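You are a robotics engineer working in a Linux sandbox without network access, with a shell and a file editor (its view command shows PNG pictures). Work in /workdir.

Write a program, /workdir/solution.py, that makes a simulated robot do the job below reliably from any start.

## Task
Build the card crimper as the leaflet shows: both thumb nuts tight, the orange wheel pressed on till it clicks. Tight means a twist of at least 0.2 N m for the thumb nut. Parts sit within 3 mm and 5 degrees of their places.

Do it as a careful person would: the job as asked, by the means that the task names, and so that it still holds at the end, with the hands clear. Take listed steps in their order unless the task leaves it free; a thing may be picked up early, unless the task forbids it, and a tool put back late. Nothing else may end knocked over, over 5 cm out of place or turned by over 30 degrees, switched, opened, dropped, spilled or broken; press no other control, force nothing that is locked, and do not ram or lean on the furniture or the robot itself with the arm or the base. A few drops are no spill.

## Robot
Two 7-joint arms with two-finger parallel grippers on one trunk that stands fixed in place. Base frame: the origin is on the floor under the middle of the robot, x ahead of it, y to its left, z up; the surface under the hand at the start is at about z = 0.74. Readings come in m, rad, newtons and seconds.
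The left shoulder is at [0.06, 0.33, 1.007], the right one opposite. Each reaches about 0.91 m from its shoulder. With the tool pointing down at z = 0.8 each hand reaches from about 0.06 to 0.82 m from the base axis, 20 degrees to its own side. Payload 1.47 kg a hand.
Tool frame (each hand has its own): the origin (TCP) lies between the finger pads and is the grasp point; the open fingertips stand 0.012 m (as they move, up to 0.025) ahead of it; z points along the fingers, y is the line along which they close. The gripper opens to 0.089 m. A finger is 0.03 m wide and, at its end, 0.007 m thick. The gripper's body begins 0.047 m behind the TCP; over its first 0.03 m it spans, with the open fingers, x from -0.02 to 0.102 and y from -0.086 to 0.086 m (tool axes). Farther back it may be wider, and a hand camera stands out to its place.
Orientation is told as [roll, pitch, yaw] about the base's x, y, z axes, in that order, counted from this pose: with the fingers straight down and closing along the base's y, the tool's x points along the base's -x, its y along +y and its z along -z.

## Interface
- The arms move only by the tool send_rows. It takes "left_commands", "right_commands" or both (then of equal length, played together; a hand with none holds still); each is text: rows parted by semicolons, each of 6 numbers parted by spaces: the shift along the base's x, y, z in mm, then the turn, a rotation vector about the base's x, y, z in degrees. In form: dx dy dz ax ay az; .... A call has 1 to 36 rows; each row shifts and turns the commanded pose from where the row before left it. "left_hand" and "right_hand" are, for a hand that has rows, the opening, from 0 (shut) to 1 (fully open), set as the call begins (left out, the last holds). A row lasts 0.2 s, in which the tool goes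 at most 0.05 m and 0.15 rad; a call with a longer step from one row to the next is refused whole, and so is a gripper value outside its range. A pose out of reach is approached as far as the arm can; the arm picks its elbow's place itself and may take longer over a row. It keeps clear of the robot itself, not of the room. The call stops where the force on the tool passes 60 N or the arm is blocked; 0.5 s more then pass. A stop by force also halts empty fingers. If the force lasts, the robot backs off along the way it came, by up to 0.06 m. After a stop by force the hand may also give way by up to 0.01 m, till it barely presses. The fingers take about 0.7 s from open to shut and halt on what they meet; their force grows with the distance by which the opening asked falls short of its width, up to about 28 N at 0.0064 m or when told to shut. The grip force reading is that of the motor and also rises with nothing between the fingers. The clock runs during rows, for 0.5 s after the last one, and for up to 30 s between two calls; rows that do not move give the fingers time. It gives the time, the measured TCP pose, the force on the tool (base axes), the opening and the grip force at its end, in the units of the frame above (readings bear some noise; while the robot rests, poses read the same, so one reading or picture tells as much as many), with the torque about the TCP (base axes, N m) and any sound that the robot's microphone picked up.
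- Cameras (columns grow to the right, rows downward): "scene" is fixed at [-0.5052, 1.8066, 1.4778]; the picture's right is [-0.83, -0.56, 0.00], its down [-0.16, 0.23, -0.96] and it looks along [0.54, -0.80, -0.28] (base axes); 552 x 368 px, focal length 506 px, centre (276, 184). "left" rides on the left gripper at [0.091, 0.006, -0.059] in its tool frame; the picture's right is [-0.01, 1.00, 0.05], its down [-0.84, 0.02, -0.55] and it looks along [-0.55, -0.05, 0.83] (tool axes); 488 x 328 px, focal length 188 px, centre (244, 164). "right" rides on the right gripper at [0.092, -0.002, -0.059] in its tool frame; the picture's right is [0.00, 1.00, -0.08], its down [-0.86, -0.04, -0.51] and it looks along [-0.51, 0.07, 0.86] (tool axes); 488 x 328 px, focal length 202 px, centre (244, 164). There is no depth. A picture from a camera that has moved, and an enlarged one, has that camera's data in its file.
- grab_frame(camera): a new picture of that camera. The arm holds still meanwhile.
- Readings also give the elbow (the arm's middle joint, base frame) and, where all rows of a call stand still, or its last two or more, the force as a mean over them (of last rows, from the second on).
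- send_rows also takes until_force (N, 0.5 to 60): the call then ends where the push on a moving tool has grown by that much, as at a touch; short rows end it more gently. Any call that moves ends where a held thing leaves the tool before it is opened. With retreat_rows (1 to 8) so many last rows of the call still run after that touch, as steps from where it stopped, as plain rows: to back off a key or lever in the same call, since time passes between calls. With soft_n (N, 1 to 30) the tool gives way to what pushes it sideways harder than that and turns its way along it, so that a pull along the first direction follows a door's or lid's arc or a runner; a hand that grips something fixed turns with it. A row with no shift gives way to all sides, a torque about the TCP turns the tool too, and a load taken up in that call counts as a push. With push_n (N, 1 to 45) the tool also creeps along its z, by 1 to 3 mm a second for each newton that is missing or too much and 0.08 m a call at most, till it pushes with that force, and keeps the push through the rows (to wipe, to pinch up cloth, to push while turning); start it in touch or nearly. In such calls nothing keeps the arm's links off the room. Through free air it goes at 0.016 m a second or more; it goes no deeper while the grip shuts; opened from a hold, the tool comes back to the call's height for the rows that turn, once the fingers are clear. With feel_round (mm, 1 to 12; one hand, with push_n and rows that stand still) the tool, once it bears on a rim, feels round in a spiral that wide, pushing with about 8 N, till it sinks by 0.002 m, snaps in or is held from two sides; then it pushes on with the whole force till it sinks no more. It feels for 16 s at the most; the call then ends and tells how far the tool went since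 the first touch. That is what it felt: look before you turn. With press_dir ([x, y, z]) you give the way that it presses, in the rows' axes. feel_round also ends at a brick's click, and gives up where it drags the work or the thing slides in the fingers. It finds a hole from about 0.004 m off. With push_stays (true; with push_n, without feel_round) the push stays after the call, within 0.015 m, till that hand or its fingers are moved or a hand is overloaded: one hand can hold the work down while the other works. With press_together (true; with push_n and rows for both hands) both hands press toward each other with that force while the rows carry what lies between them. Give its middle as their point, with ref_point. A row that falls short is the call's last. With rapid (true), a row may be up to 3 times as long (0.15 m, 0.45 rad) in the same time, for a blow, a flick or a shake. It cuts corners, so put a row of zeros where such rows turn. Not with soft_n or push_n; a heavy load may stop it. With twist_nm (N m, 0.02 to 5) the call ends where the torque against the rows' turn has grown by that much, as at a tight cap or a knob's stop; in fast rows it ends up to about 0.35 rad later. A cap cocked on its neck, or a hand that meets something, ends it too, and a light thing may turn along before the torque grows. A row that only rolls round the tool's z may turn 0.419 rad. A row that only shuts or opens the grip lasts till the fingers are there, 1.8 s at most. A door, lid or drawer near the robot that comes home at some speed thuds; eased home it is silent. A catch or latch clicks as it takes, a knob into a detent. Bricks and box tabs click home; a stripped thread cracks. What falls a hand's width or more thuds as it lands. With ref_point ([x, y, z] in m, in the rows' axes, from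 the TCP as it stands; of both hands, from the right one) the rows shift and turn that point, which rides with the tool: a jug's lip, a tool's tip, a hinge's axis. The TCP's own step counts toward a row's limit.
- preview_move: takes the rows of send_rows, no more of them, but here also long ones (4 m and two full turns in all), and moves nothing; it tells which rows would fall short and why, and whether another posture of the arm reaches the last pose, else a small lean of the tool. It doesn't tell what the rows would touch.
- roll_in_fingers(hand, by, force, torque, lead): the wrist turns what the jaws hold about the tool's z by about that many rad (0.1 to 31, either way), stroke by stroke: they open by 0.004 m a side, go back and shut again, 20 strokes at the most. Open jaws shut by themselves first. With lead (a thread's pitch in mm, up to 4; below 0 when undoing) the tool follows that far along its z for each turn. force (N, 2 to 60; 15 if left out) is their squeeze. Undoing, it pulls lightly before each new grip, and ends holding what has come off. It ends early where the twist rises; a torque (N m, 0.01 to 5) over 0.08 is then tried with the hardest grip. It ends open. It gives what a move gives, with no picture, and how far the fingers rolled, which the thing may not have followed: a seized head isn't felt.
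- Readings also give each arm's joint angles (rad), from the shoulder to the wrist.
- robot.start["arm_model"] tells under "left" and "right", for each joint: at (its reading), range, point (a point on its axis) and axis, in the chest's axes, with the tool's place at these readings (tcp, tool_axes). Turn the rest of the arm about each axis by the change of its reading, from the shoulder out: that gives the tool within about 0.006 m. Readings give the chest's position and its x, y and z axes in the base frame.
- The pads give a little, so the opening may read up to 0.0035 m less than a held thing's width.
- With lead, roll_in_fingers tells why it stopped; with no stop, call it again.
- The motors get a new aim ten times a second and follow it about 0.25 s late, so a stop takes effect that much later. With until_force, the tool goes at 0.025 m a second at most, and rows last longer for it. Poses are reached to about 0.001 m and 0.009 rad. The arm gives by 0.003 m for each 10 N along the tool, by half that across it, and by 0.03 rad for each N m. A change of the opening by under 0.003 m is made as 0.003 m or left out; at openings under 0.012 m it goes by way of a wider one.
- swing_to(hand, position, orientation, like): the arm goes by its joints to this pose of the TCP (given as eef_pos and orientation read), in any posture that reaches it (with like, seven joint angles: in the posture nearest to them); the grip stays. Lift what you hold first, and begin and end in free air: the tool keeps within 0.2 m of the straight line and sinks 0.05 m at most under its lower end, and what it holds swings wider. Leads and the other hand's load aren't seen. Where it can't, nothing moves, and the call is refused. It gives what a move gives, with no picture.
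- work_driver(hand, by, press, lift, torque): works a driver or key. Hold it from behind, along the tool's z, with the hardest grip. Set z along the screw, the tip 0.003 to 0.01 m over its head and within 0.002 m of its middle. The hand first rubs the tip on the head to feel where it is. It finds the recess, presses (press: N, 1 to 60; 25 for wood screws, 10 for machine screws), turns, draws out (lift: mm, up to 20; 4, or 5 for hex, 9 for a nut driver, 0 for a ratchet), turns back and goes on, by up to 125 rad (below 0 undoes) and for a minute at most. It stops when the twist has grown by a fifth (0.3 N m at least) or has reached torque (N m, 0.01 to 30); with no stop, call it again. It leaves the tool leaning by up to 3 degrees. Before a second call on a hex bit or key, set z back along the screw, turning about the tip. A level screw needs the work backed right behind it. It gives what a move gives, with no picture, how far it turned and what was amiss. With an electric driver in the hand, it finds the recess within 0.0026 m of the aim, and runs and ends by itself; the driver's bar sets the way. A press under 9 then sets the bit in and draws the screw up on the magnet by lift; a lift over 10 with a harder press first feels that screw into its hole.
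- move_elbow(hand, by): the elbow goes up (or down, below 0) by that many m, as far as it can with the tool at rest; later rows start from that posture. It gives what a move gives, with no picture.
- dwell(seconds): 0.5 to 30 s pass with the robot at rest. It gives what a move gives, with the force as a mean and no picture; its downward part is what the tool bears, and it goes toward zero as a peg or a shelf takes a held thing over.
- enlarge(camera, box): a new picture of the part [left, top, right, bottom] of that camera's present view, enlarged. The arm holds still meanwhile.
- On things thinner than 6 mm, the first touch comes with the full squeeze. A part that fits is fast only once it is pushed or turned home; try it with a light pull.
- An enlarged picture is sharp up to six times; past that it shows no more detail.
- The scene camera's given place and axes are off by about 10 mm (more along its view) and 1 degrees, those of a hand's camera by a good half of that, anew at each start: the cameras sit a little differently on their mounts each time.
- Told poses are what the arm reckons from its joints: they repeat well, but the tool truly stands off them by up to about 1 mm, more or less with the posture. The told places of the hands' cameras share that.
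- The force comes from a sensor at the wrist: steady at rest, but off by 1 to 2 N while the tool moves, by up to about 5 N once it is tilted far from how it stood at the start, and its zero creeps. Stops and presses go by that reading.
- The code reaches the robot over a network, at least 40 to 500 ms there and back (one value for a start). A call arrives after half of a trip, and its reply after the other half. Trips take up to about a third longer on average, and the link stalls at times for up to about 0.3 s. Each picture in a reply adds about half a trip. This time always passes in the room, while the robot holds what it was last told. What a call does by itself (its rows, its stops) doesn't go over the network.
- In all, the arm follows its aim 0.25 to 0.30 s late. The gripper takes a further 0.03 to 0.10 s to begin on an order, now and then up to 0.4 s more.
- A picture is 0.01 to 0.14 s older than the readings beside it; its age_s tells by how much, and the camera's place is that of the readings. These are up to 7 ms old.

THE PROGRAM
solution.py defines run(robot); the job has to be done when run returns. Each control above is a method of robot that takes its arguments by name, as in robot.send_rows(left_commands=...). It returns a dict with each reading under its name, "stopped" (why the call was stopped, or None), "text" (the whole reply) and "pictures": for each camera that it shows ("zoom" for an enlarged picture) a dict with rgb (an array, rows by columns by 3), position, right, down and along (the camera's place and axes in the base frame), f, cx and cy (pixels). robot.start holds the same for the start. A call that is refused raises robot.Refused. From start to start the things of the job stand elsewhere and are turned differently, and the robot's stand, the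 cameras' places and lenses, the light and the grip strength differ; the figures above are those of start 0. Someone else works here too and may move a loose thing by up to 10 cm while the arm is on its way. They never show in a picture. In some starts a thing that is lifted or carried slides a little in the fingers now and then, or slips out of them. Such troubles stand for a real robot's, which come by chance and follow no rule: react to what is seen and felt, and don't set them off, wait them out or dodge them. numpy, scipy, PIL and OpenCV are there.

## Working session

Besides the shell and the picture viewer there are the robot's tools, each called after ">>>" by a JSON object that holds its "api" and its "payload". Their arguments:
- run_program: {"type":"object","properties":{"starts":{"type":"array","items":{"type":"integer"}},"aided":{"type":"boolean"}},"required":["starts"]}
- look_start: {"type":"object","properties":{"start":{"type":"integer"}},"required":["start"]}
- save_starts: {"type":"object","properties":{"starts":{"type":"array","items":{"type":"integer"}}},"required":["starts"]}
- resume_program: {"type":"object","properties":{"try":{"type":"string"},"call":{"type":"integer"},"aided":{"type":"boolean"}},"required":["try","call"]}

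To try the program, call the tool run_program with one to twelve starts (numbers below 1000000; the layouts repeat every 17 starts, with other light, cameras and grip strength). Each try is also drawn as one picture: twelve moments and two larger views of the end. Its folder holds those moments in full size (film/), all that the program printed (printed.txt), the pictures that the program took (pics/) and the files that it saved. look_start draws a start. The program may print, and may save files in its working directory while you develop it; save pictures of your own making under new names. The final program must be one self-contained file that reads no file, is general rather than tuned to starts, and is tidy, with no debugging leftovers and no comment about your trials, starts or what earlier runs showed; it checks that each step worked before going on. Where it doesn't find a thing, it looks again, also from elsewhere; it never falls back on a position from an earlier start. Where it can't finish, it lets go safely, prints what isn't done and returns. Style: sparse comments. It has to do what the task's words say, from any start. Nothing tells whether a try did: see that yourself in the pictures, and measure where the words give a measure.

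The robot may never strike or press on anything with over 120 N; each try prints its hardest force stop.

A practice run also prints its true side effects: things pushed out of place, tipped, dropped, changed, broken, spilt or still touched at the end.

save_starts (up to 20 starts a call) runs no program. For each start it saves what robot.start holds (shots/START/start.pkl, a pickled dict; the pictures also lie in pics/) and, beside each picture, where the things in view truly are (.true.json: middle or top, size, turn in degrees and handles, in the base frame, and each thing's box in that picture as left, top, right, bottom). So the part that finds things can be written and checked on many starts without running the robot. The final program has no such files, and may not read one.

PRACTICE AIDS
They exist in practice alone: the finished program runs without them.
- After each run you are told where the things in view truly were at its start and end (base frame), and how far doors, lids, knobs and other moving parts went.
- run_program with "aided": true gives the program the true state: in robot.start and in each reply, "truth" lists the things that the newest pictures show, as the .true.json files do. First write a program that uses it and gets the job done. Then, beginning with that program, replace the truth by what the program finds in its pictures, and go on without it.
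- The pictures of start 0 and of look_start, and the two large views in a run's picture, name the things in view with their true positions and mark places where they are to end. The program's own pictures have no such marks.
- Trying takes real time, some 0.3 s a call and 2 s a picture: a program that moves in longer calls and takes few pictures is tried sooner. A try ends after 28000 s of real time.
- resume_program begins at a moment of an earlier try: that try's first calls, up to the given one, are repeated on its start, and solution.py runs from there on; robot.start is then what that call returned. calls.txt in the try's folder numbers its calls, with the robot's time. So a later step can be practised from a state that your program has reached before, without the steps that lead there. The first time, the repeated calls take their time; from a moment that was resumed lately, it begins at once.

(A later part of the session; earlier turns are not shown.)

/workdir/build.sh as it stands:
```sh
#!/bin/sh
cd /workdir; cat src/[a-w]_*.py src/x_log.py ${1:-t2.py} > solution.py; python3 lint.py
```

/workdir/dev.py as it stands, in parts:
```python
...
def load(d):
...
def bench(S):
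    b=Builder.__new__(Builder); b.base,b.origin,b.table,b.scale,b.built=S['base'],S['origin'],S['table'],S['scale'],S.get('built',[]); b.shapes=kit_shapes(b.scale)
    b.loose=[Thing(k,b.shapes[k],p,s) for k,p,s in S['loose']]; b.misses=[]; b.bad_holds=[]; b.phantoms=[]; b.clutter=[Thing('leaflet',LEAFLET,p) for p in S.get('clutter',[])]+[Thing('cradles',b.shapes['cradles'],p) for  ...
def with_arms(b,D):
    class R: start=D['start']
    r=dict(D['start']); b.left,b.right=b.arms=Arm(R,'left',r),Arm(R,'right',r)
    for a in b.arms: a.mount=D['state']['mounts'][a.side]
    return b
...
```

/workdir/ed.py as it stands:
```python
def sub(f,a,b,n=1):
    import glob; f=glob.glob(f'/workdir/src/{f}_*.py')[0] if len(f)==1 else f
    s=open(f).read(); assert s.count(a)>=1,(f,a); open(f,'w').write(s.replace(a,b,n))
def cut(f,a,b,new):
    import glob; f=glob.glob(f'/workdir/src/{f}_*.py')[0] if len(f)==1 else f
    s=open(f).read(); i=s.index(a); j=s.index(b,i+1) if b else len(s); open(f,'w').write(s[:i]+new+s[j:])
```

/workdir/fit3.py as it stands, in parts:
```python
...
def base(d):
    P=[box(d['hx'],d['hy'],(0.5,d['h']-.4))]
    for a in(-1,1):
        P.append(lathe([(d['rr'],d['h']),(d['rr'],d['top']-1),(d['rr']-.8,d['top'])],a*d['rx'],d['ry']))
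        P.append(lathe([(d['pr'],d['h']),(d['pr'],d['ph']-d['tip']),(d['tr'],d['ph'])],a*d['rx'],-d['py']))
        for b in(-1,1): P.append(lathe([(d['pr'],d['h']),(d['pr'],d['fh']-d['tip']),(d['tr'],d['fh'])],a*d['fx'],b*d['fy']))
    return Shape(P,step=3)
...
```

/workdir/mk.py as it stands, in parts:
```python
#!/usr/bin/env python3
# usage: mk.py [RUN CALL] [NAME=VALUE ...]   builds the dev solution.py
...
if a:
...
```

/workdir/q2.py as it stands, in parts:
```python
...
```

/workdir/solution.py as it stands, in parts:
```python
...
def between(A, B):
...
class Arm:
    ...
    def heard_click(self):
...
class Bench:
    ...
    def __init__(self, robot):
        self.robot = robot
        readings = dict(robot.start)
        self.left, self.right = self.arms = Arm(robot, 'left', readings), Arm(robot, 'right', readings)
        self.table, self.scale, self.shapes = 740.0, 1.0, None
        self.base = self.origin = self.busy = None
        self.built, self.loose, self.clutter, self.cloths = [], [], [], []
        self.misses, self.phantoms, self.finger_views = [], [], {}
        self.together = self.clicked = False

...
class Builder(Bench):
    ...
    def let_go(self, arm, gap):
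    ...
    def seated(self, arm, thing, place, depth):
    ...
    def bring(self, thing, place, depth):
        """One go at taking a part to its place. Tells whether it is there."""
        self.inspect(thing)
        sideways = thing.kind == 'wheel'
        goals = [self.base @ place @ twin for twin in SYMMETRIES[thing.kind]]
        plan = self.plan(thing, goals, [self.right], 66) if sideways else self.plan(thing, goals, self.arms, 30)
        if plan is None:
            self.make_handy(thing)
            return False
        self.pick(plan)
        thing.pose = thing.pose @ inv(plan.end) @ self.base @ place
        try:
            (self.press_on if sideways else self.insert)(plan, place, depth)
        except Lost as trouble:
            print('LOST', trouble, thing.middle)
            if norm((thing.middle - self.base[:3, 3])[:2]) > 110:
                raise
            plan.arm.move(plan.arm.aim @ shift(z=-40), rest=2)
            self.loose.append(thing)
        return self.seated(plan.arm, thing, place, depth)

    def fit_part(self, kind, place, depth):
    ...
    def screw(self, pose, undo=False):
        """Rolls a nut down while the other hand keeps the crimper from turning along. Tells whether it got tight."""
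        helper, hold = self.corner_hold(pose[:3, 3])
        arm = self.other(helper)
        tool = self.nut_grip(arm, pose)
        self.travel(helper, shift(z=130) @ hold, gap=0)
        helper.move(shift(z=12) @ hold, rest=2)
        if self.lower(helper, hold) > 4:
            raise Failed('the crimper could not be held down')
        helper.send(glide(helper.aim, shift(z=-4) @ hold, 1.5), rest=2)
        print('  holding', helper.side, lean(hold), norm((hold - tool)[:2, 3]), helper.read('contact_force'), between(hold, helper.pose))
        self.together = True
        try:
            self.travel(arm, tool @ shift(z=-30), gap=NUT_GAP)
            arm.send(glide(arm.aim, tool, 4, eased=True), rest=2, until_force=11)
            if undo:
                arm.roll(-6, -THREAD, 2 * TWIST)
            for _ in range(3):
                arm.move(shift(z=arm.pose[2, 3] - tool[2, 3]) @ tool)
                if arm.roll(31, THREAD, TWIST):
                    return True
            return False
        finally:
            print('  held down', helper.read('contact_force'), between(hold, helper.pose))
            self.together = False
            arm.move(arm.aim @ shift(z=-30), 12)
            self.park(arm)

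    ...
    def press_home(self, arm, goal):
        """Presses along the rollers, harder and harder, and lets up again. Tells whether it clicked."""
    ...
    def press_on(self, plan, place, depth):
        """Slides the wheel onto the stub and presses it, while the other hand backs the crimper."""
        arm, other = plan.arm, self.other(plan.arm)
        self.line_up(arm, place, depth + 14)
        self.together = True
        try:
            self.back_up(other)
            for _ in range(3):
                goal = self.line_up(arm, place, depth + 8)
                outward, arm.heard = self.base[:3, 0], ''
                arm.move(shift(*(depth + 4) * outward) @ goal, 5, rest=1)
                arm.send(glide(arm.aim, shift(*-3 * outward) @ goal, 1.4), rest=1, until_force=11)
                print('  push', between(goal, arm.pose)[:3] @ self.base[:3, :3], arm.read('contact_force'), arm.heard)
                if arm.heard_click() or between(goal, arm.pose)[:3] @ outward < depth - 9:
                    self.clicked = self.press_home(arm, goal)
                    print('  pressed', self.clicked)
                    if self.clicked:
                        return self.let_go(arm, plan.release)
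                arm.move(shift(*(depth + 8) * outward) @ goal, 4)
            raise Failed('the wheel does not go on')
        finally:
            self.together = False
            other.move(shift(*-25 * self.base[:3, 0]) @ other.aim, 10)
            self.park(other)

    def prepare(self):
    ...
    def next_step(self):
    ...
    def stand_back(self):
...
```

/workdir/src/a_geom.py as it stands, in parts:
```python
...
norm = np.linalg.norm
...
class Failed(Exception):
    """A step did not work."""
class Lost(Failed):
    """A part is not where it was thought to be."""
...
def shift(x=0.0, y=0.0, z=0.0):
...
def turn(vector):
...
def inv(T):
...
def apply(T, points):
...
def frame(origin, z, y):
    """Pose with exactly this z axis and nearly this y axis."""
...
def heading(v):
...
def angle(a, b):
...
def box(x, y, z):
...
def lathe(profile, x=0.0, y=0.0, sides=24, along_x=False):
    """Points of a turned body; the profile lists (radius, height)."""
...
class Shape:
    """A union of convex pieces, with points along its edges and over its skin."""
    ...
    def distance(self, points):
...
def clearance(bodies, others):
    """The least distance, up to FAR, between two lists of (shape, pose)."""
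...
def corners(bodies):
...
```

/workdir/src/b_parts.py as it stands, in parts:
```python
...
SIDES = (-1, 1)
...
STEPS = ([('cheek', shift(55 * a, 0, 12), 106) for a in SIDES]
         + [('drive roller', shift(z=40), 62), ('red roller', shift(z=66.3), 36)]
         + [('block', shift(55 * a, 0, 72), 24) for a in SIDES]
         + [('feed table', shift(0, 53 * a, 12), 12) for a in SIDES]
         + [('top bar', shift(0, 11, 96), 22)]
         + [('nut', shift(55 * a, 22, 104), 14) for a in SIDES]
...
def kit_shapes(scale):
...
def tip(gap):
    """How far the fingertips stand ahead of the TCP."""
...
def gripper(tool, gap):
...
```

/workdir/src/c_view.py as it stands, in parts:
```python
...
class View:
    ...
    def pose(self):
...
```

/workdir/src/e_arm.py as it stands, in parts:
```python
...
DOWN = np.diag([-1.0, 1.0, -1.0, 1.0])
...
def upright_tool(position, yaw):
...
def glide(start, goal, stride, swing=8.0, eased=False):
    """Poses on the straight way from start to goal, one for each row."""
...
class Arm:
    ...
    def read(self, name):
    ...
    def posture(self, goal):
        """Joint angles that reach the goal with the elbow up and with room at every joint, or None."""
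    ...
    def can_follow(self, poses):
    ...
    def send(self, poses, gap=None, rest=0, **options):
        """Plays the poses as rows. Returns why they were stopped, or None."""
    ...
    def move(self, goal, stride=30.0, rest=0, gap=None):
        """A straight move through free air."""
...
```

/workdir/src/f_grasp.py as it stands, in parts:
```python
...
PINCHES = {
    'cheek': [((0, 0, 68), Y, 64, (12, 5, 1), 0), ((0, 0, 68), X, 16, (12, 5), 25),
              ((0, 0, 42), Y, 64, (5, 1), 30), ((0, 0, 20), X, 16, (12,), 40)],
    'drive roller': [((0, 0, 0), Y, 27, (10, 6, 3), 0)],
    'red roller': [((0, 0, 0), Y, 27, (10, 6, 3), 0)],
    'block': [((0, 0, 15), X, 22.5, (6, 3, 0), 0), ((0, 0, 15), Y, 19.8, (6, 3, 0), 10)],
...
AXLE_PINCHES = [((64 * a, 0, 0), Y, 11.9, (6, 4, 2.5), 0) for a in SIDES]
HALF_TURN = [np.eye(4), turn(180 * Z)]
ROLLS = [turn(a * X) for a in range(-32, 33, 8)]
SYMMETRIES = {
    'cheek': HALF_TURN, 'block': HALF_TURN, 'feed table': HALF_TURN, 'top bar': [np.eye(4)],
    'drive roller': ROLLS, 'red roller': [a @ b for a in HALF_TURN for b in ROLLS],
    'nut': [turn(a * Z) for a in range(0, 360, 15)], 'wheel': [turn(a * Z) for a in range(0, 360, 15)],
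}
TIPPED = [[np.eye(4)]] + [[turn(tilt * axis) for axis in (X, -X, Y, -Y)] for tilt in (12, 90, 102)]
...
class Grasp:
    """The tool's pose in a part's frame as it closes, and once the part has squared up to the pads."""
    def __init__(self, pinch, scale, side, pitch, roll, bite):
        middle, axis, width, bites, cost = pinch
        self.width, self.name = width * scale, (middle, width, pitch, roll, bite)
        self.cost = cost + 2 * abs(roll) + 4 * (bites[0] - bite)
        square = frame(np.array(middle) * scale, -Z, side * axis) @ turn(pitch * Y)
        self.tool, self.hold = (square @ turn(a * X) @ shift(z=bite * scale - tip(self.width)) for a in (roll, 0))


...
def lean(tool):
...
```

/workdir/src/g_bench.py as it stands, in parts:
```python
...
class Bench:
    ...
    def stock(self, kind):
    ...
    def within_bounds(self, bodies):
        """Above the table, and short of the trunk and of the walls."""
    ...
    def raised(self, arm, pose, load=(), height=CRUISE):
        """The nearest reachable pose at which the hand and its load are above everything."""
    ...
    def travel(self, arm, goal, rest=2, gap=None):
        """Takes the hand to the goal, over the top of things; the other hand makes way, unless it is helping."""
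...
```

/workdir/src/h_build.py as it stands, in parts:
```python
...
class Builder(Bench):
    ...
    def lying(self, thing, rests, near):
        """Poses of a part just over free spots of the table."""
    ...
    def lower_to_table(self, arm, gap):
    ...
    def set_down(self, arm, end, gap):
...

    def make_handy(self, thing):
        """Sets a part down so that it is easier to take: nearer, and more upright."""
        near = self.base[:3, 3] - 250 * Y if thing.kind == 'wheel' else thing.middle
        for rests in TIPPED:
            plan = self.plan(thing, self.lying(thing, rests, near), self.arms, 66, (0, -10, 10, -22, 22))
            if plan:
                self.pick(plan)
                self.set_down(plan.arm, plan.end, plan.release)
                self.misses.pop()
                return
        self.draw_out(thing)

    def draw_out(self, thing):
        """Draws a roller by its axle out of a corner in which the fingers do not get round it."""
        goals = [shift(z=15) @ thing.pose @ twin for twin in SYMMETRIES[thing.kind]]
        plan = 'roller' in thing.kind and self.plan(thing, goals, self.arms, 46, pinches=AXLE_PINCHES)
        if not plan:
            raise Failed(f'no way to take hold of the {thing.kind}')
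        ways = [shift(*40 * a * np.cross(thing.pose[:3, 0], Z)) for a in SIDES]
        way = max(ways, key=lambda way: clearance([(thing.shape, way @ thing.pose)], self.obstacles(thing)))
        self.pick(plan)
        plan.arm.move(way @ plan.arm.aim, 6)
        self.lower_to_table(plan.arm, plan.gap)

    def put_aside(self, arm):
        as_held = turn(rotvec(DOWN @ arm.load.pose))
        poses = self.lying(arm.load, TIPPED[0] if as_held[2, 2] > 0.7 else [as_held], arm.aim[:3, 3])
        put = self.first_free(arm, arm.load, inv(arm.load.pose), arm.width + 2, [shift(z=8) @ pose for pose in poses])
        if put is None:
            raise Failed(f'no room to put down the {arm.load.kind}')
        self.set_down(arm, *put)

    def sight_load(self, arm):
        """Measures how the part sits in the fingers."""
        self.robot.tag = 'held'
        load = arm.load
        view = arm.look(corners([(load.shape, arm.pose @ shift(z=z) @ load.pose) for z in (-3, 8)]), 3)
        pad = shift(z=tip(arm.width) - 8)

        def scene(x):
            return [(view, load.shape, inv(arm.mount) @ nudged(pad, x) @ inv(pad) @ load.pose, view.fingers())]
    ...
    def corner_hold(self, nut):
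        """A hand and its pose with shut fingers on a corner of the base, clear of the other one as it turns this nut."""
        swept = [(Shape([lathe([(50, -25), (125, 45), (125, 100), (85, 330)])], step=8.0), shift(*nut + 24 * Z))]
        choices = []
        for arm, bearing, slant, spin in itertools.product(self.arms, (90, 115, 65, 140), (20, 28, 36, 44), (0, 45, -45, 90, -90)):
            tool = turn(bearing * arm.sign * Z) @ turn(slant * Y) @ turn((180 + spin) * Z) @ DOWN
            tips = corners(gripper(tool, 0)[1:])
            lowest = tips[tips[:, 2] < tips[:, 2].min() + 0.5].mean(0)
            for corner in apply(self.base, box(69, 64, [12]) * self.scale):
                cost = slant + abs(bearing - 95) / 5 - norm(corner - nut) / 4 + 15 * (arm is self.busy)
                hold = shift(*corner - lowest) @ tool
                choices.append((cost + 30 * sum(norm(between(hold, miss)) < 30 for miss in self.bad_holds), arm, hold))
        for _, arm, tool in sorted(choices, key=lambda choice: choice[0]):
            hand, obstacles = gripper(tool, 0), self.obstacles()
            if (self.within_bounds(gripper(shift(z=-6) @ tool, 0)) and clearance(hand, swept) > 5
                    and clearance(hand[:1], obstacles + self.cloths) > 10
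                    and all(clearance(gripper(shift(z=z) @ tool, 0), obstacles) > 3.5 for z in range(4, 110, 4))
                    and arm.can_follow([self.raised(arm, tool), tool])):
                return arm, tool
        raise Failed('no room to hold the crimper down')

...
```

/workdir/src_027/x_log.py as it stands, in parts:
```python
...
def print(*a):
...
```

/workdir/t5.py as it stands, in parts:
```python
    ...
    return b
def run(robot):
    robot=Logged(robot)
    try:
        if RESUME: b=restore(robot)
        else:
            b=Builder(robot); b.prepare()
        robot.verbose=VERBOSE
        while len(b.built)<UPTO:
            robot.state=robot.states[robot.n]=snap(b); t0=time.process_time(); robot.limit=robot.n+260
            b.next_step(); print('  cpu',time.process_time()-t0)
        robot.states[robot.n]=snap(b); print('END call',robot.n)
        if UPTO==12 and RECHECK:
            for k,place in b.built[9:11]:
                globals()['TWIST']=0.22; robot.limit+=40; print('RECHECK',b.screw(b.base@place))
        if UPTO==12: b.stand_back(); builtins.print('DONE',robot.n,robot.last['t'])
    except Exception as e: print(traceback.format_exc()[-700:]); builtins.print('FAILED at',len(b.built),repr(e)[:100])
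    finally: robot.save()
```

```bash
cd /workdir && export OMP_NUM_THREADS=1 OPENBLAS_NUM_THREADS=1; cat > q.py <<'E'
exec(open('/workdir/dev.py').read())
D=pickle.load(open('/workdir/runs/028_start221/log.pkl','rb')); S=D['state']; s=S['scale']; print(s,S['table'])
sh=kit_shapes(s)['feed table']
for pin in [p for p in PINCHES['feed table'] if p[0]==(-30,-9,11)]:
  for side in SIDES:
    g=Grasp(pin,s,side,62,0,5); print(side,g.tool[:3,3],g.tool[:3,2])
    for gap in (18.7,25,31,38.6):
        print(gap,np.array([clearance(gripper(g.tool@shift(z=-b),gap)[1:],[(sh,np.eye(4))]) for b in range(0,44,4)]), corners(gripper(g.tool,gap))[:,2].min())
for e in D['log']:
    if e['n'] in (402,403,404,405,406): print(e['n'],e['args'],e['reply']['text'].split('\n')[-3:])
E
python3 q.py; python3 show.py 028_start221 404 410
```

```text
1.0452329239884364 740.7883411275973
-1 [-31.36   7.08  20.26] [ 0.   -0.88 -0.47]
18.7 [-2.77 -2.82 -2.87 -2.67 -2.79 -2.71 -2.87 -2.76 -2.74 -2.52 -1.82] -4.249469782565436
25 [-2.82 -2.87 -2.93 -2.61 -2.84 -2.72 -2.82 -2.81 -2.69 -2.55 -1.53] -4.19765751043159
31 [-2.95 -2.96 -2.9  -2.51 -2.97 -2.85 -2.69 -2.94 -2.69 -2.67 -1.41] -4.069038784450665
38.6 [-2.87 -2.91 -2.63 -2.78 -2.71 -2.83 -2.75 -2.75 -2.97 -2.95 -1.13] -3.793167541786552
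1 [-31.36 -25.89  20.26] [ 0.    0.88 -0.47]
18.7 [-0.01 -0.01 -0.01 -0.01 -0.01  0.2   2.61  5.97  9.06 12.   12.  ] -4.249469782565436
25 [ 2.07  2.59  2.33  2.01  2.59  2.36  2.99  6.05  9.14 12.   12.  ] -4.19765751043159
31 [ 2.31  2.59  2.2   2.25  2.59  2.24  2.96  6.47  9.34 12.   12.  ] -4.069038784450665
38.6 [ 2.59  2.39  1.93  2.59  2.42  1.96  3.46  6.92  9.8  12.   12.  ] -3.793167541786552
402 {'right_commands': '0.0 0.0 -4.4 0.0 0.0 0.0; 0.0 0.0 -3.8 0.0 0.0 0.0; 0.0 0.0 -2.9 0.0 0.0 0.0; 0.0 0.0 -2.2 0.0 0.0 0.0; 0.0 0.0 -1.6 0.0 0.0 0.0; 0.0 0.0 -1.2 0.0 0.0 0.0; 0.0 0.0 -1.2 0.0 0.0 0.0; 0.0 0.0 -1.2 0.0 0.0 0.0; 0.0 0.0 -1.2 0.0 0.0 0.0; 0.0 0.0 -1.2 0.0 0.0 0.0; 0.0 0.0 -1.2 0.0 0.0 0.0; 0.0 0.0 -1.2 0.0 0.0 0.0; 0.0 0.0 -1.2 0.0 0.0 0.0', 'until_force': 11} ['chest position: [-0.0001, 0.0001, 1.007]', 'chest axes: [[1.0, 0.0, 0.0], [0.0, 1.0, 0.0], [0.0, 0.0, 1.0]]', "stopped in row 13 (right hand): the force on the tool changed by as much as was asked; the commanded pose now lies on the row's line, as far along as the tool got"]
403 {'right_commands': '0.0 0.0 0.0 0.0 0.0 0.0; 0.0 0.0 0.0 0.0 0.0 0.0; 0.0 0.0 0.0 0.0 0.0 0.0; 0.0 0.0 0.0 0.0 0.0 0.0', 'right_hand': 0.43660509147122445} ["right joints allow a turn about the tool's z of: [0.175, -5.76]", 'chest position: [-0.0001, 0.0001, 1.007]', 'chest axes: [[1.0, 0.0, 0.0], [0.0, 1.0, 0.0], [0.0, 0.0, 1.0]]']
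404 {'right_commands': '-1.9 1.1 1.1 0.0 0.0 0.0; -4.0 2.3 2.5 0.0 0.0 0.0; -6.3 3.6 3.9 0.0 0.0 0.0; -6.2 3.6 3.8 0.0 0.0 0.0; -6.3 3.6 3.8 0.0 0.0 0.0; -4.0 2.4 2.5 0.0 0.0 0.0; -1.9 1.1 1.2 0.0 0.0 0.0; 0.0 0.0 0.0 0.0 0.0 0.0; 0.0 0.0 0.0 0.0 0.0 0.0'} ["right joints allow a turn about the tool's z of: [0.175, -5.76]", 'chest position: [-0.0001, 0.0001, 1.007]', 'chest axes: [[1.0, 0.0, 0.0], [0.0, 1.0, 0.0], [0.0, 0.0, 1.0]]']
405 {'right_commands': '0.0 0.0 6.4 0.0 0.0 0.0; 0.0 0.0 13.8 0.0 0.0 0.0; 0.0 0.0 21.3 0.0 0.0 0.0; 0.0 0.0 21.3 0.0 0.0 0.0; 0.0 0.0 21.3 0.0 0.0 0.0; 0.0 0.0 21.3 0.0 0.0 0.0; 0.0 0.0 13.8 0.0 0.0 0.0; 0.0 0.0 6.4 0.0 0.0 0.0'} ["right joints allow a turn about the tool's z of: [0.524, -5.411]", 'chest position: [-0.0001, 0.0001, 1.007]', 'chest axes: [[1.0, 0.0, 0.0], [0.0, 1.0, 0.0], [0.0, 0.0, 1.0]]']
406 {'hand': 'right', 'position': [0.4133394013396053, -0.19716212965275934, 0.9334438494282786], 'orientation': [0.5023394253427804, -0.2848909002019824, -2.2194713420198537], 'like': [0.6610004609254884, -0.1888622612980739, 0.0, 2.4010656394367325, -0.6191566211623079, 1.1458880916265133, -0.010497595459145467]} ['right_elbow: [0.0582, -0.333, 1.3049]', 'chest position: [-0.0001, 0.0001, 1.007]', 'chest axes: [[1.0, 0.0, 0.0], [0.0, 1.0, 0.0], [0.0, 0.0, 1.0]]']
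404 send_ r 805.3 [ 423.8 -140.7  784.4] [ -0.1  61.8 149.9] F [ 1.  -0.4  1.1] M [ 0.15  0.23 -0.01] gap 38.6 0.1 
405 send_ r 807.6 [ 423.1 -141.   909.9] [  0.   61.7 150.1] F [ 0.7 -0.1  1.7] M [ 0.14  0.23 -0.02] gap 38.6 0.0 
406 swing r 811.3 [ 413.6 -197.1  933.4] [  28.6  -16.2 -127. ] F [0.  0.2 0.5] M [ 0.02  0.02 -0.02] gap 38.6 0.1 
407 swing r 814.7 [ 450.3 -191.1  916.3] [ -0.2  -0.1 -30.1] F [ 0.  -0.4  0.2] M [ 0.07  0.   -0.01] gap 38.6 0.1 
408 send_ r 816.0 [ 449.7 -189.7  915.6] [  0.3   0.1 -29.9] F [-0.3 -0.5  0.2] M [ 0.08 -0.05  0.  ] gap 88.9 0.0 
410 swing r 819.1 [ 470.8 -189.2  916. ] [   0.1    0.  -125.1] F [-0.6 -0.5  0.3] M [ 0.08 -0.08  0.  ] gap 88.9 0.0 
```

```bash
cd /workdir && export OMP_NUM_THREADS=1 OPENBLAS_NUM_THREADS=1; python3 q2.py; grep -n -A14 "STEP top bar 0" runs/028_start223/log.txt | cut -c1-200; tail -12 runs/028_start223/printed.txt | cut -c1-300
```

```text
205 [467.  -1.] -19 r L20 d154 b-90 c-90| l L28 d136 b90 c90| 0.5
208 [399. -31.] -113 r L28 d137 b-90 c-41| l L28 d156 b90 c139| 0.4
210 [388. -27.] -69 r L36 d146 b-90 c-141| r NONE| 1.4
211 [424. -59.] -114 r L28 d148 b-115 c-25| l L28 d147 b65 c155| 0.3
212 [464. -85.] -163 l L36 d156 b90 c39| l L28 d149 b90 c90| 0.5
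213 [ 432. -121.] -116 r L28 d146 b-115 c-25| l L36 d145 b115 c166| 0.5
214 [433.   1.] -119 r L44 d148 b-115 c-61| l L36 d148 b90 c-0| 0.9
215 [389.  17.] 50 l L28 d140 b90 c139| r L20 d156 b-90 c-43| 0.3
204 [454. 119.] 116 l L28 d155 b90 c41| r L28 d136 b-90 c-139| 0.4
206 [380. -57.] -56 r L20 d155 b-90 c-137| l L28 d139 b90 c41| 0.3
207 [406. -81.] -21 r L20 d148 b-90 c-90| r L28 d152 b-115 c-115| 0.3
209 [420.  -3.] 112 l L20 d153 b65 c18| r L28 d162 b-65 c25| 0.4
216 [385.  56.] -119 l L44 d87 b115 c169| l L36 d148 b90 c141| 1.1
217 [411. -27.] -66 r L28 d157 b-90 c-139| l L28 d137 b90 c41| 0.6
218 [394.  25.] -174 l L28 d143 b90 c41| l L28 d142 b90 c139| 0.2
220 [394.  16.] -14 r L28 d145 b-90 c-90| r L36 d152 b-90 c-39| 0.4
124:STEP top bar 0 call 316
125-   spot top bar 0 0.80 [511 226 769] T0 h22.7; 0.34 [508 232 758] T4 h7.8;
126-  plan top bar left ((0, 0, 4), 46, 0, 0, 3) cost 0.0 lean 0.0 0.0 gaps 20.0 20.0
127-  pick 0.77 [ 0.08 -0.1   0.   -0.    0.   -0.05]
128-   [332] stopped (left hand): the held thing left the tool
129-LOST the top bar slipped out of the fingers [414.18 -29.9  893.02]
130-  base 0.7 [-0.16  0.35 -0.26]
131-  located 0.03 [-0.22 -0.24 -0.46] 0.84
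132-  base 0.67 [-0.05 -0.53 -0.13]
133-  located 0.05 [-0.49 -0.3  -0.3 ] 2.83
134-  base 0.74 [ 0.35  0.22 -0.06]
135-  located 0.02 [-0.57 -0.41 -0.35] 1.14
136-TROUBLE Lost('the top bar is not at its place')
137-   spot top bar 0 0.89 [456  44 745] T0 h-0.9; 0.49 [450  36 763] T4 h13.1;
138-STEP top bar 1 call 355
FAILED at 8 Failed('the top bar could not be fitted')
```

```bash
cd /workdir && export OMP_NUM_THREADS=1 OPENBLAS_NUM_THREADS=1; cat > q.py <<'E'
exec(open('/workdir/dev.py').read())
D=pickle.load(open(f'/workdir/runs/024_start210/log.pkl','rb'))
S=[s for s in D['states'].values() if len(s['built'])==10][0]
self=b=with_arms(bench(S),D); print(b.scale)
nut=apply(b.base,STEPS[10][1][:3,3]*b.scale)+6*Z
swept = [(Shape([lathe([(50, -25), (125, 45), (125, 100), (85, 330)])], step=8.0), shift(*nut + 24 * Z))]
arm=b.left
for bearing, slant, spin in itertools.product((90, 115, 65), (20, 28, 36), (0, 22,-22,45, -45, 90, -90)):
    tool = turn(bearing * arm.sign * Z) @ turn(slant * Y) @ turn((180 + spin) * Z) @ DOWN
    tips = corners(gripper(tool, 0)[1:])
    lowest = tips[tips[:, 2] < tips[:, 2].min() + 0.5].mean(0)
    corner=apply(b.base,np.array([-69,-64,12])*b.scale)
    tool = shift(*corner - lowest) @ tool
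    hand, obstacles = gripper(tool, 0), self.obstacles()
    r=(self.within_bounds(gripper(shift(z=-6) @ tool, 0)),round(clearance(hand, swept),1),round(clearance(hand[:1], obstacles + self.cloths),1),round(min(clearance(gripper(shift(z=z) @ tool, 0), obstacles) for z in range(4, 110, 4)),1),arm.can_follow([self.raised(arm, tool), tool]))
    if r[1]>-4: print(bearing,slant,spin,*r)
E
python3 q.py
```

```text
0.9662778179480871
90 20 -45 True 1.4 -4.6 -1.8 True
90 28 0 True 5.4 -6.3 -4.1 True
90 28 22 True 4.4 0.9 -1.9 True
90 28 -22 True 1.7 -6.1 -8.8 True
90 28 45 True 2.4 6.8 -2.5 True
90 28 -45 True 12.0 -4.8 -1.5 True
90 28 90 True 7.0 9.0 3.2 False
90 28 -90 True 7.0 -9.9 -11.0 True
90 36 0 True 12.0 -1.3 -1.2 True
90 36 22 True 12.0 7.8 -1.1 True
90 36 -22 True 12.0 -2.0 -4.0 True
90 36 45 True 12.0 8.9 -1.9 True
90 36 -45 True 12.0 -0.1 0.5 True
90 36 90 True 12.0 9.9 3.5 False
90 36 -90 True 12.0 -4.0 -7.6 True
115 20 0 True 0.4 -0.6 -2.2 False
115 20 22 True 0.6 6.0 -2.7 False
115 20 45 True -0.8 8.7 -2.3 False
115 20 -45 True 1.1 -3.5 -2.0 False
115 20 90 True 4.6 8.0 4.0 False
115 20 -90 True 4.6 8.0 4.0 False
115 28 0 True 12.0 6.5 -1.9 False
115 28 22 True 12.0 12.0 -2.8 False
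115 28 -22 True 10.5 2.1 -2.8 False
115 28 45 True 12.0 12.0 -1.6 False
115 28 -45 True 12.0 2.1 0.6 False
115 28 90 True 12.0 10.0 3.9 False
115 28 -90 True 12.0 10.0 3.9 False
115 36 0 True 12.0 12.0 -0.6 False
115 36 22 True 12.0 12.0 -2.3 False
115 36 -22 True 12.0 7.0 -2.3 False
115 36 45 True 12.0 12.0 0.5 False
115 36 -45 True 12.0 7.8 1.8 False
115 36 90 True 12.0 11.0 3.7 False
115 36 -90 True 12.0 11.0 3.7 False
65 28 -45 True -3.8 -6.0 -3.6 True
65 36 0 True -1.6 -13.5 -13.4 True
65 36 22 True 5.5 -11.3 -11.6 True
65 36 -22 True -0.2 -15.1 -15.4 True
65 36 45 True 2.8 -3.9 -5.5 True
65 36 -45 True 12.0 -8.5 -5.3 True
65 36 90 True 2.4 -3.1 -3.1 True
65 36 -90 True 2.4 -10.5 -13.5 True
```

```bash
cd /workdir && export OMP_NUM_THREADS=1 OPENBLAS_NUM_THREADS=1; python3 - <<'E'
from ed import *
sub('h',"""            for corner in apply(self.base, box(69, 64, [12]) * self.scale):""","""            for corner in apply(self.base, np.vstack([box(70, 65, [12]), box(34, 58, [52.3])]) * self.scale):""")
E
cat > q3.py <<'E'
exec(open('/workdir/dev.py').read())
for run in sys.argv[1:]:
    D=pickle.load(open(f'/workdir/runs/{run}/log.pkl','rb'))
    S=[s for s in D['states'].values() if len(s['built'])==10][0]
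    b=with_arms(bench(S),D); out=[]; t0=time.time()
    for yaw in range(0,360,20):
      b.base=S['base']@turn(yaw*Z)
      for k in (9,10):
        nut=apply(b.base,STEPS[k][1][:3,3]*b.scale)+6*Z
        try:
            arm,h=b.corner_hold(nut); out.append(f'{arm.side[0]}{lean(h):.0f}{"T" if h[2,3]-b.table>55 else ""}/{norm(h[:2,3]-nut[:2]):.0f}')
        except Failed: out.append('NONE')
    print(run[-3:],round(b.scale,2),b.base[:2,3].round(),*out,round(time.time()-t0,1))
E
python3 q3.py 024_start210 027_start216 027_start206 & python3 q3.py 024_start213 027_start204 024_start205; wait
```

```text
213 0.94 [ 432. -121.] l36/144 l36/144 r36/143 l36/150 r28/141 l36/132 r28/142 r44/149 r28/142 r28/147 r28/142 r28/142 r28/147 r28/142 r28/146 r28/142 r36/149 r28/142 l36/131 r36/144 l28/147 r28/141 l28/147 r28/146 l28/142 r28/147 l28/142 l28/147 l28/142 l28/142 l28/147 l28/142 l36/149 l28/142 l36/144 l36/146 9.2
204 1.05 [454. 119.] l20/161 r20/161 l20/155 r28/139 l20/155 r28/137 l20/156 l20/155 l20/156 l20/155 r20/161 l20/154 r28/138 l20/153 r28/138 l20/154 r36/167 l28/156 r28/156 l28/137 r20/155 r20/156 r20/155 l28/137 r20/156 r28/159 r20/156 r20/155 l28/137 r20/154 l20/161 r20/153 l28/163 r20/161 l20/153 r20/161 6.5
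205 1.05 [467.  -1.] r20/155 l28/138 r20/155 r20/155 r20/156 r20/155 l28/137 r20/155 l20/161 r20/153 l20/161 r20/154 l20/154 r20/161 l20/153 r20/161 l20/155 r28/137 l20/155 l20/156 l20/155 l20/155 r28/138 l20/155 r28/137 l20/155 r28/137 l20/153 r28/138 l28/158 r28/158 l28/138 r20/153 l28/138 r20/155 l28/137 7.8
210 0.97 [388. -27.] r28/146 l44/133 r28/145 l36/135 r28/146 r36/153 r28/146 r36/148 r28/146 r28/146 r36/152 r28/145 l28/150 r28/145 l28/151 r28/151 l28/144 r36/148 l28/151 r28/151 l28/145 r36/135 l28/146 l28/150 l28/146 l28/146 l36/148 l28/146 l36/152 l28/145 r36/128 l28/145 r44/151 l28/151 r36/154 l44/154 9.5
216 0.98 [385.  56.] r36/133 l28/146 r44/156 l28/146 r36/156 l44/156 r28/146 l36/130 r28/148 l36/130 r28/147 r36/154 r28/148 r28/148 r28/148 r28/147 l36/133 r28/148 l28/152 r28/146 l28/152 r28/152 l28/152 r28/152 l28/146 r28/152 l28/148 r36/130 l28/147 l28/148 l28/148 l28/148 l36/154 l28/147 r36/133 l28/148 9.0
206 1.07 [380. -57.] r20/157 l28/140 r20/158 l28/140 r20/159 r28/162 r20/158 r20/159 r20/160 r20/158 l28/140 r20/158 l20/164 r20/156 l20/164 r20/156 l20/164 r20/164 l20/157 r20/164 l20/158 r28/140 l20/159 l20/159 l28/162 l20/159 l28/164 l20/158 r28/140 l20/158 r28/140 l20/156 r28/140 l28/167 r20/164 l28/141 7.0
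```

```bash
cd /workdir && export OMP_NUM_THREADS=1 OPENBLAS_NUM_THREADS=1; python3 - <<'E'
from ed import *
sub('f',"""HALF_TURN = [""","""EDGE_PINCHES = [((0, 11 * a, 37.45), Z, 5.7, (5,), 0) for a in SIDES]
HALF_TURN = [""")
sub('f',"square = frame(np.array(middle) * scale, -Z, side * axis)","square = frame(np.array(middle) * scale, Y if axis[2] else -Z, side * axis)")
cut('h',"    def make_handy(self, thing):","    def put_aside",'''    def make_handy(self, thing):
        """Changes how a part lies that no one grasp takes to its place."""
        if not any(remedy(thing) for remedy in (self.stand_up, self.set_nearer, self.draw_out, self.shove)):
            raise Failed(f'no way to take hold of the {thing.kind}')

    def stand_up(self, thing):
        """Tips a feed table that lies on its side, by the edge of its top, so far that it settles on its feet."""
        if thing.kind != 'feed table' or abs(thing.pose[2, 1]) < 0.7:
            return False
        goals = self.lying(thing, [turn(21 * a * X) for a in SIDES], thing.middle)
        plan = self.plan(thing, goals, self.arms, 72, pinches=EDGE_PINCHES)
        if plan:
            self.pick(plan)
            self.set_down(plan.arm, plan.end, 40 * self.scale)
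        return bool(plan)

    def set_nearer(self, thing):
        """Sets a part down on a free spot, as near upright as can be."""
        near = self.base[:3, 3] - 250 * Y if thing.kind == 'wheel' else thing.middle
        for rests in TIPPED:
            plan = self.plan(thing, self.lying(thing, rests, near), self.arms, 66, (0, -10, 10, -22, 22))
            if plan:
                self.pick(plan)
                self.set_down(plan.arm, plan.end, plan.release)
                self.misses.pop()
                return True
        return False

    def draw_out(self, thing):
        """Draws a roller by its axle out of a corner in which the fingers do not get round it."""
        goals = [shift(z=15) @ thing.pose @ twin for twin in SYMMETRIES[thing.kind]]
        plan = 'roller' in thing.kind and self.plan(thing, goals, self.arms, 46, pinches=AXLE_PINCHES)
        if plan:
            ways = [shift(*40 * a * np.cross(thing.pose[:3, 0], Z)) for a in SIDES]
            way = min(ways, key=lambda way: self.crowding(thing, way @ thing.pose))
            self.pick(plan)
            plan.arm.move(way @ plan.arm.aim, 6)
            self.lower_to_table(plan.arm, plan.gap)
        return bool(plan)

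    def crowding(self, thing, pose):
        """How closely other things hem a part in at this pose."""
        points = apply(pose, thing.shape.skin)
        room = np.min([shape.distance(apply(inv(T), points)) for shape, T in self.obstacles(thing) + self.cloths], axis=0)
        return np.mean(np.maximum(35 - room, 0) ** 2)

    def shove(self, thing):
        """Pushes a part along with the fingertips, to where there is more room round it."""
        obstacles, body, choices = self.obstacles(thing) + self.cloths, corners([thing]), []
        leeway = min(clearance([thing], obstacles), 0) - 2
        for yaw, length in itertools.product(heading(thing.pose[:3, 0]) + np.arange(0, 360, 15), (45, 90)):
            ahead = turn(yaw * Z)[:3, 0]
            behind = thing.middle + ahead * (((body - thing.middle) @ ahead).min() - 21)
            start = upright_tool((*behind[:2], body[:, 2].min() + 3 + tip(14)), yaw)
            way = [shift(*ahead * t) for t in np.arange(0, length + 1, 7.5)]
            if 330 < apply(way[-1], thing.middle)[0] < 700:
                choices += [(self.crowding(thing, way[-1] @ thing.pose) + length / 20, start @ twin, way) for twin in HALF_TURN]
        for (_, start, way), arm in itertools.product(sorted(choices, key=lambda choice: choice[0]), self.arms):
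            if (all(clearance([(thing.shape, step @ thing.pose)], obstacles) > leeway for step in way)
                    and all(clearance(gripper(step @ start, 14), obstacles) > 1 for step in way)
                    and arm.can_follow([self.raised(arm, start), start, way[-1] @ start])):
                print('  shove', arm.side, start[:3, 3], way[-1][:3, 3])
                self.travel(arm, shift(z=45) @ start, gap=14)
                if not arm.send(glide(arm.aim, start, 4, eased=True), rest=1, until_force=11):
                    arm.send(glide(start, way[-1] @ start, 4), until_force=11)
                arm.move(shift(z=45) @ inv(way[1]) @ arm.aim, 10)
                raise Lost(f'the {thing.kind} has been pushed along')
        return False

''')
E
cat > q.py <<'E'
exec(open('/workdir/dev.py').read())
D=pickle.load(open(f'/workdir/runs/028_start221/log.pkl','rb'))
print(list(D['states']))
b=with_arms(bench(D['states'][311]),D)
t=b.stock('feed table')[0]
def stop(*a,**k): raise Lost('go')
b.travel=stop
class R: pass
b.robot=R
V=None
for sc in (b.scale,0.925):
  b.scale=sc; b.shapes=kit_shapes(sc); t.shape=b.shapes['feed table']
  for P in (t.pose@shift(*t.shape.middle)@turn(18*np.sign(t.pose[2,1])*X)@shift(*-t.shape.middle),shift(460,-150,b.table+16)@turn(40*Z)@turn(90*X)):
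    keep=t.pose; t.pose=shift(z=4)@P; t0=time.time()
    def pick(plan):
        T=plan.end@plan.grasp.hold; print(plan.end[:3,3],heading(T[:3,2]),plan.arm.posture(T),corners(gripper(T,40*sc))[:,2].min()-b.table-6); raise Lost('go')
    b.pick=pick
    try: print(b.stand_up(t))
    except Lost: pass
    print(angle(t.pose[:3,2],Z),time.time()-t0); t.pose=keep
D=pickle.load(open(f'/workdir/runs/028_start223/log.pkl','rb'))
b=with_arms(bench(D['states'][316]),D); b.travel=stop
t=b.stock('top bar')[0]; t.pose=shift(456,43.5,b.table)@turn(-53*Z); print(b.base[:3,3],clearance([t],b.obstacles(t)))
t0=time.time()
try: b.make_handy(t)
except Failed as e: print(e,time.time()-t0)
E
python3 q.py
```

```text
[99, 126, 179, 207, 232, 258, 283, 311]
  plan feed table left ((0, -11, 37.45), 5.7, 0, 0, 5) cost 85.10577114293562 lean 23.005771142935593 69.00000000000001 gaps 20.0 20.0
[ 453.46 -202.21  752.74] 30.00000000000001 [ 1.3   1.2   0.    0.99 -1.13  1.55  0.66] 9.521923736463236
113.00577099228384 0.07165288925170898
  plan feed table right ((0, -11, 37.45), 5.7, 0, 0, 5) cost 62.100000000000016 lean 0.0 69.00000000000001 gaps 20.0 20.0
[ 403.77 -114.97  752.74] 120.00000000000001 [ 0.02  0.58  0.    2.1   0.97  1.45 -1.16] 9.521923736463236
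90.0 0.06510138511657715
  plan feed table left ((0, -11, 37.45), 5.7, 0, 0, 5) cost 85.10577114293562 lean 23.005771142935593 69.00000000000001 gaps 20.0 20.0
[ 454.22 -111.78  752.06] 30.00000000000001 [ 1.24  0.89  0.    1.55 -1.19  1.41  0.88] 6.4346798002642345
113.00577099228384 0.06871199607849121
  plan feed table right ((0, -11, 37.45), 5.7, 0, 0, 5) cost 62.100000000000016 lean 0.0 69.00000000000001 gaps 20.0 20.0
[ 403.34 -114.22  752.06] 120.00000000000001 [ 0.02  0.59  0.    2.09  0.97  1.45 -1.17] 6.4346798002642345
90.0 0.06232762336730957
[386.36 -57.37 741.54] 8.776266931166035
  shove left [512.45 -31.42 768.4 ] [-27.08  35.94   0.  ]
go 7.6388771533966064
```

```bash
cd /workdir && export OMP_NUM_THREADS=1 OPENBLAS_NUM_THREADS=1; python3 - <<'E'
from ed import *
sub('h',"""            if (all(clearance([(thing.shape, step @ thing.pose)], obstacles) > leeway for step in way)
""","""            if (clearance(gripper(start, 14), [thing]) > 1
                    and all(clearance([(thing.shape, step @ thing.pose)], obstacles) > leeway for step in way)
""")
sub('h',"""        return self.seated(plan.arm, thing, place, depth)
""","""        return self.seated(plan.arm, thing, place, depth) and (not sideways or plan.arm.heard_click())
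""")
sub('h',"""                if arm.heard_click() or between(goal, arm.pose)[:3] @ outward < depth - 9:
                    self.clicked = self.press_home(arm, goal)
                    print('  pressed', self.clicked)
                    if self.clicked:
                        return self.let_go(arm, plan.release)
""","""                on_stub = arm.heard_click() or between(goal, arm.pose)[:3] @ outward < depth - 9
                if on_stub and self.press_home(arm, goal):
                    return self.let_go(arm, plan.release)
""")
sub('g',"self.together = self.clicked = False","self.together = False")
open('src/i_run.py','w').write('''
def run(robot):
    builder = Builder(robot)
    try:
        builder.prepare()
        while len(builder.built) < len(STEPS):
            builder.next_step()
        print('The crimper is built: both nuts are tight and the wheel has clicked on.')
    except Exception as trouble:
        print(f'Stopped: {trouble}. Not done:', ', '.join(step[0] for step in STEPS[len(builder.built):]))
    builder.stand_back()
''')
sub('t5.py',"builtins.print('FAILED at',len(b.built),repr(e)[:100])","builtins.print('FAILED at',len(b.built),repr(e)[:100]); robot.limit+=40; b.stand_back()")
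E
./mk.py; wc solution.py
```

```text
 1904 11762 97397 solution.py
```

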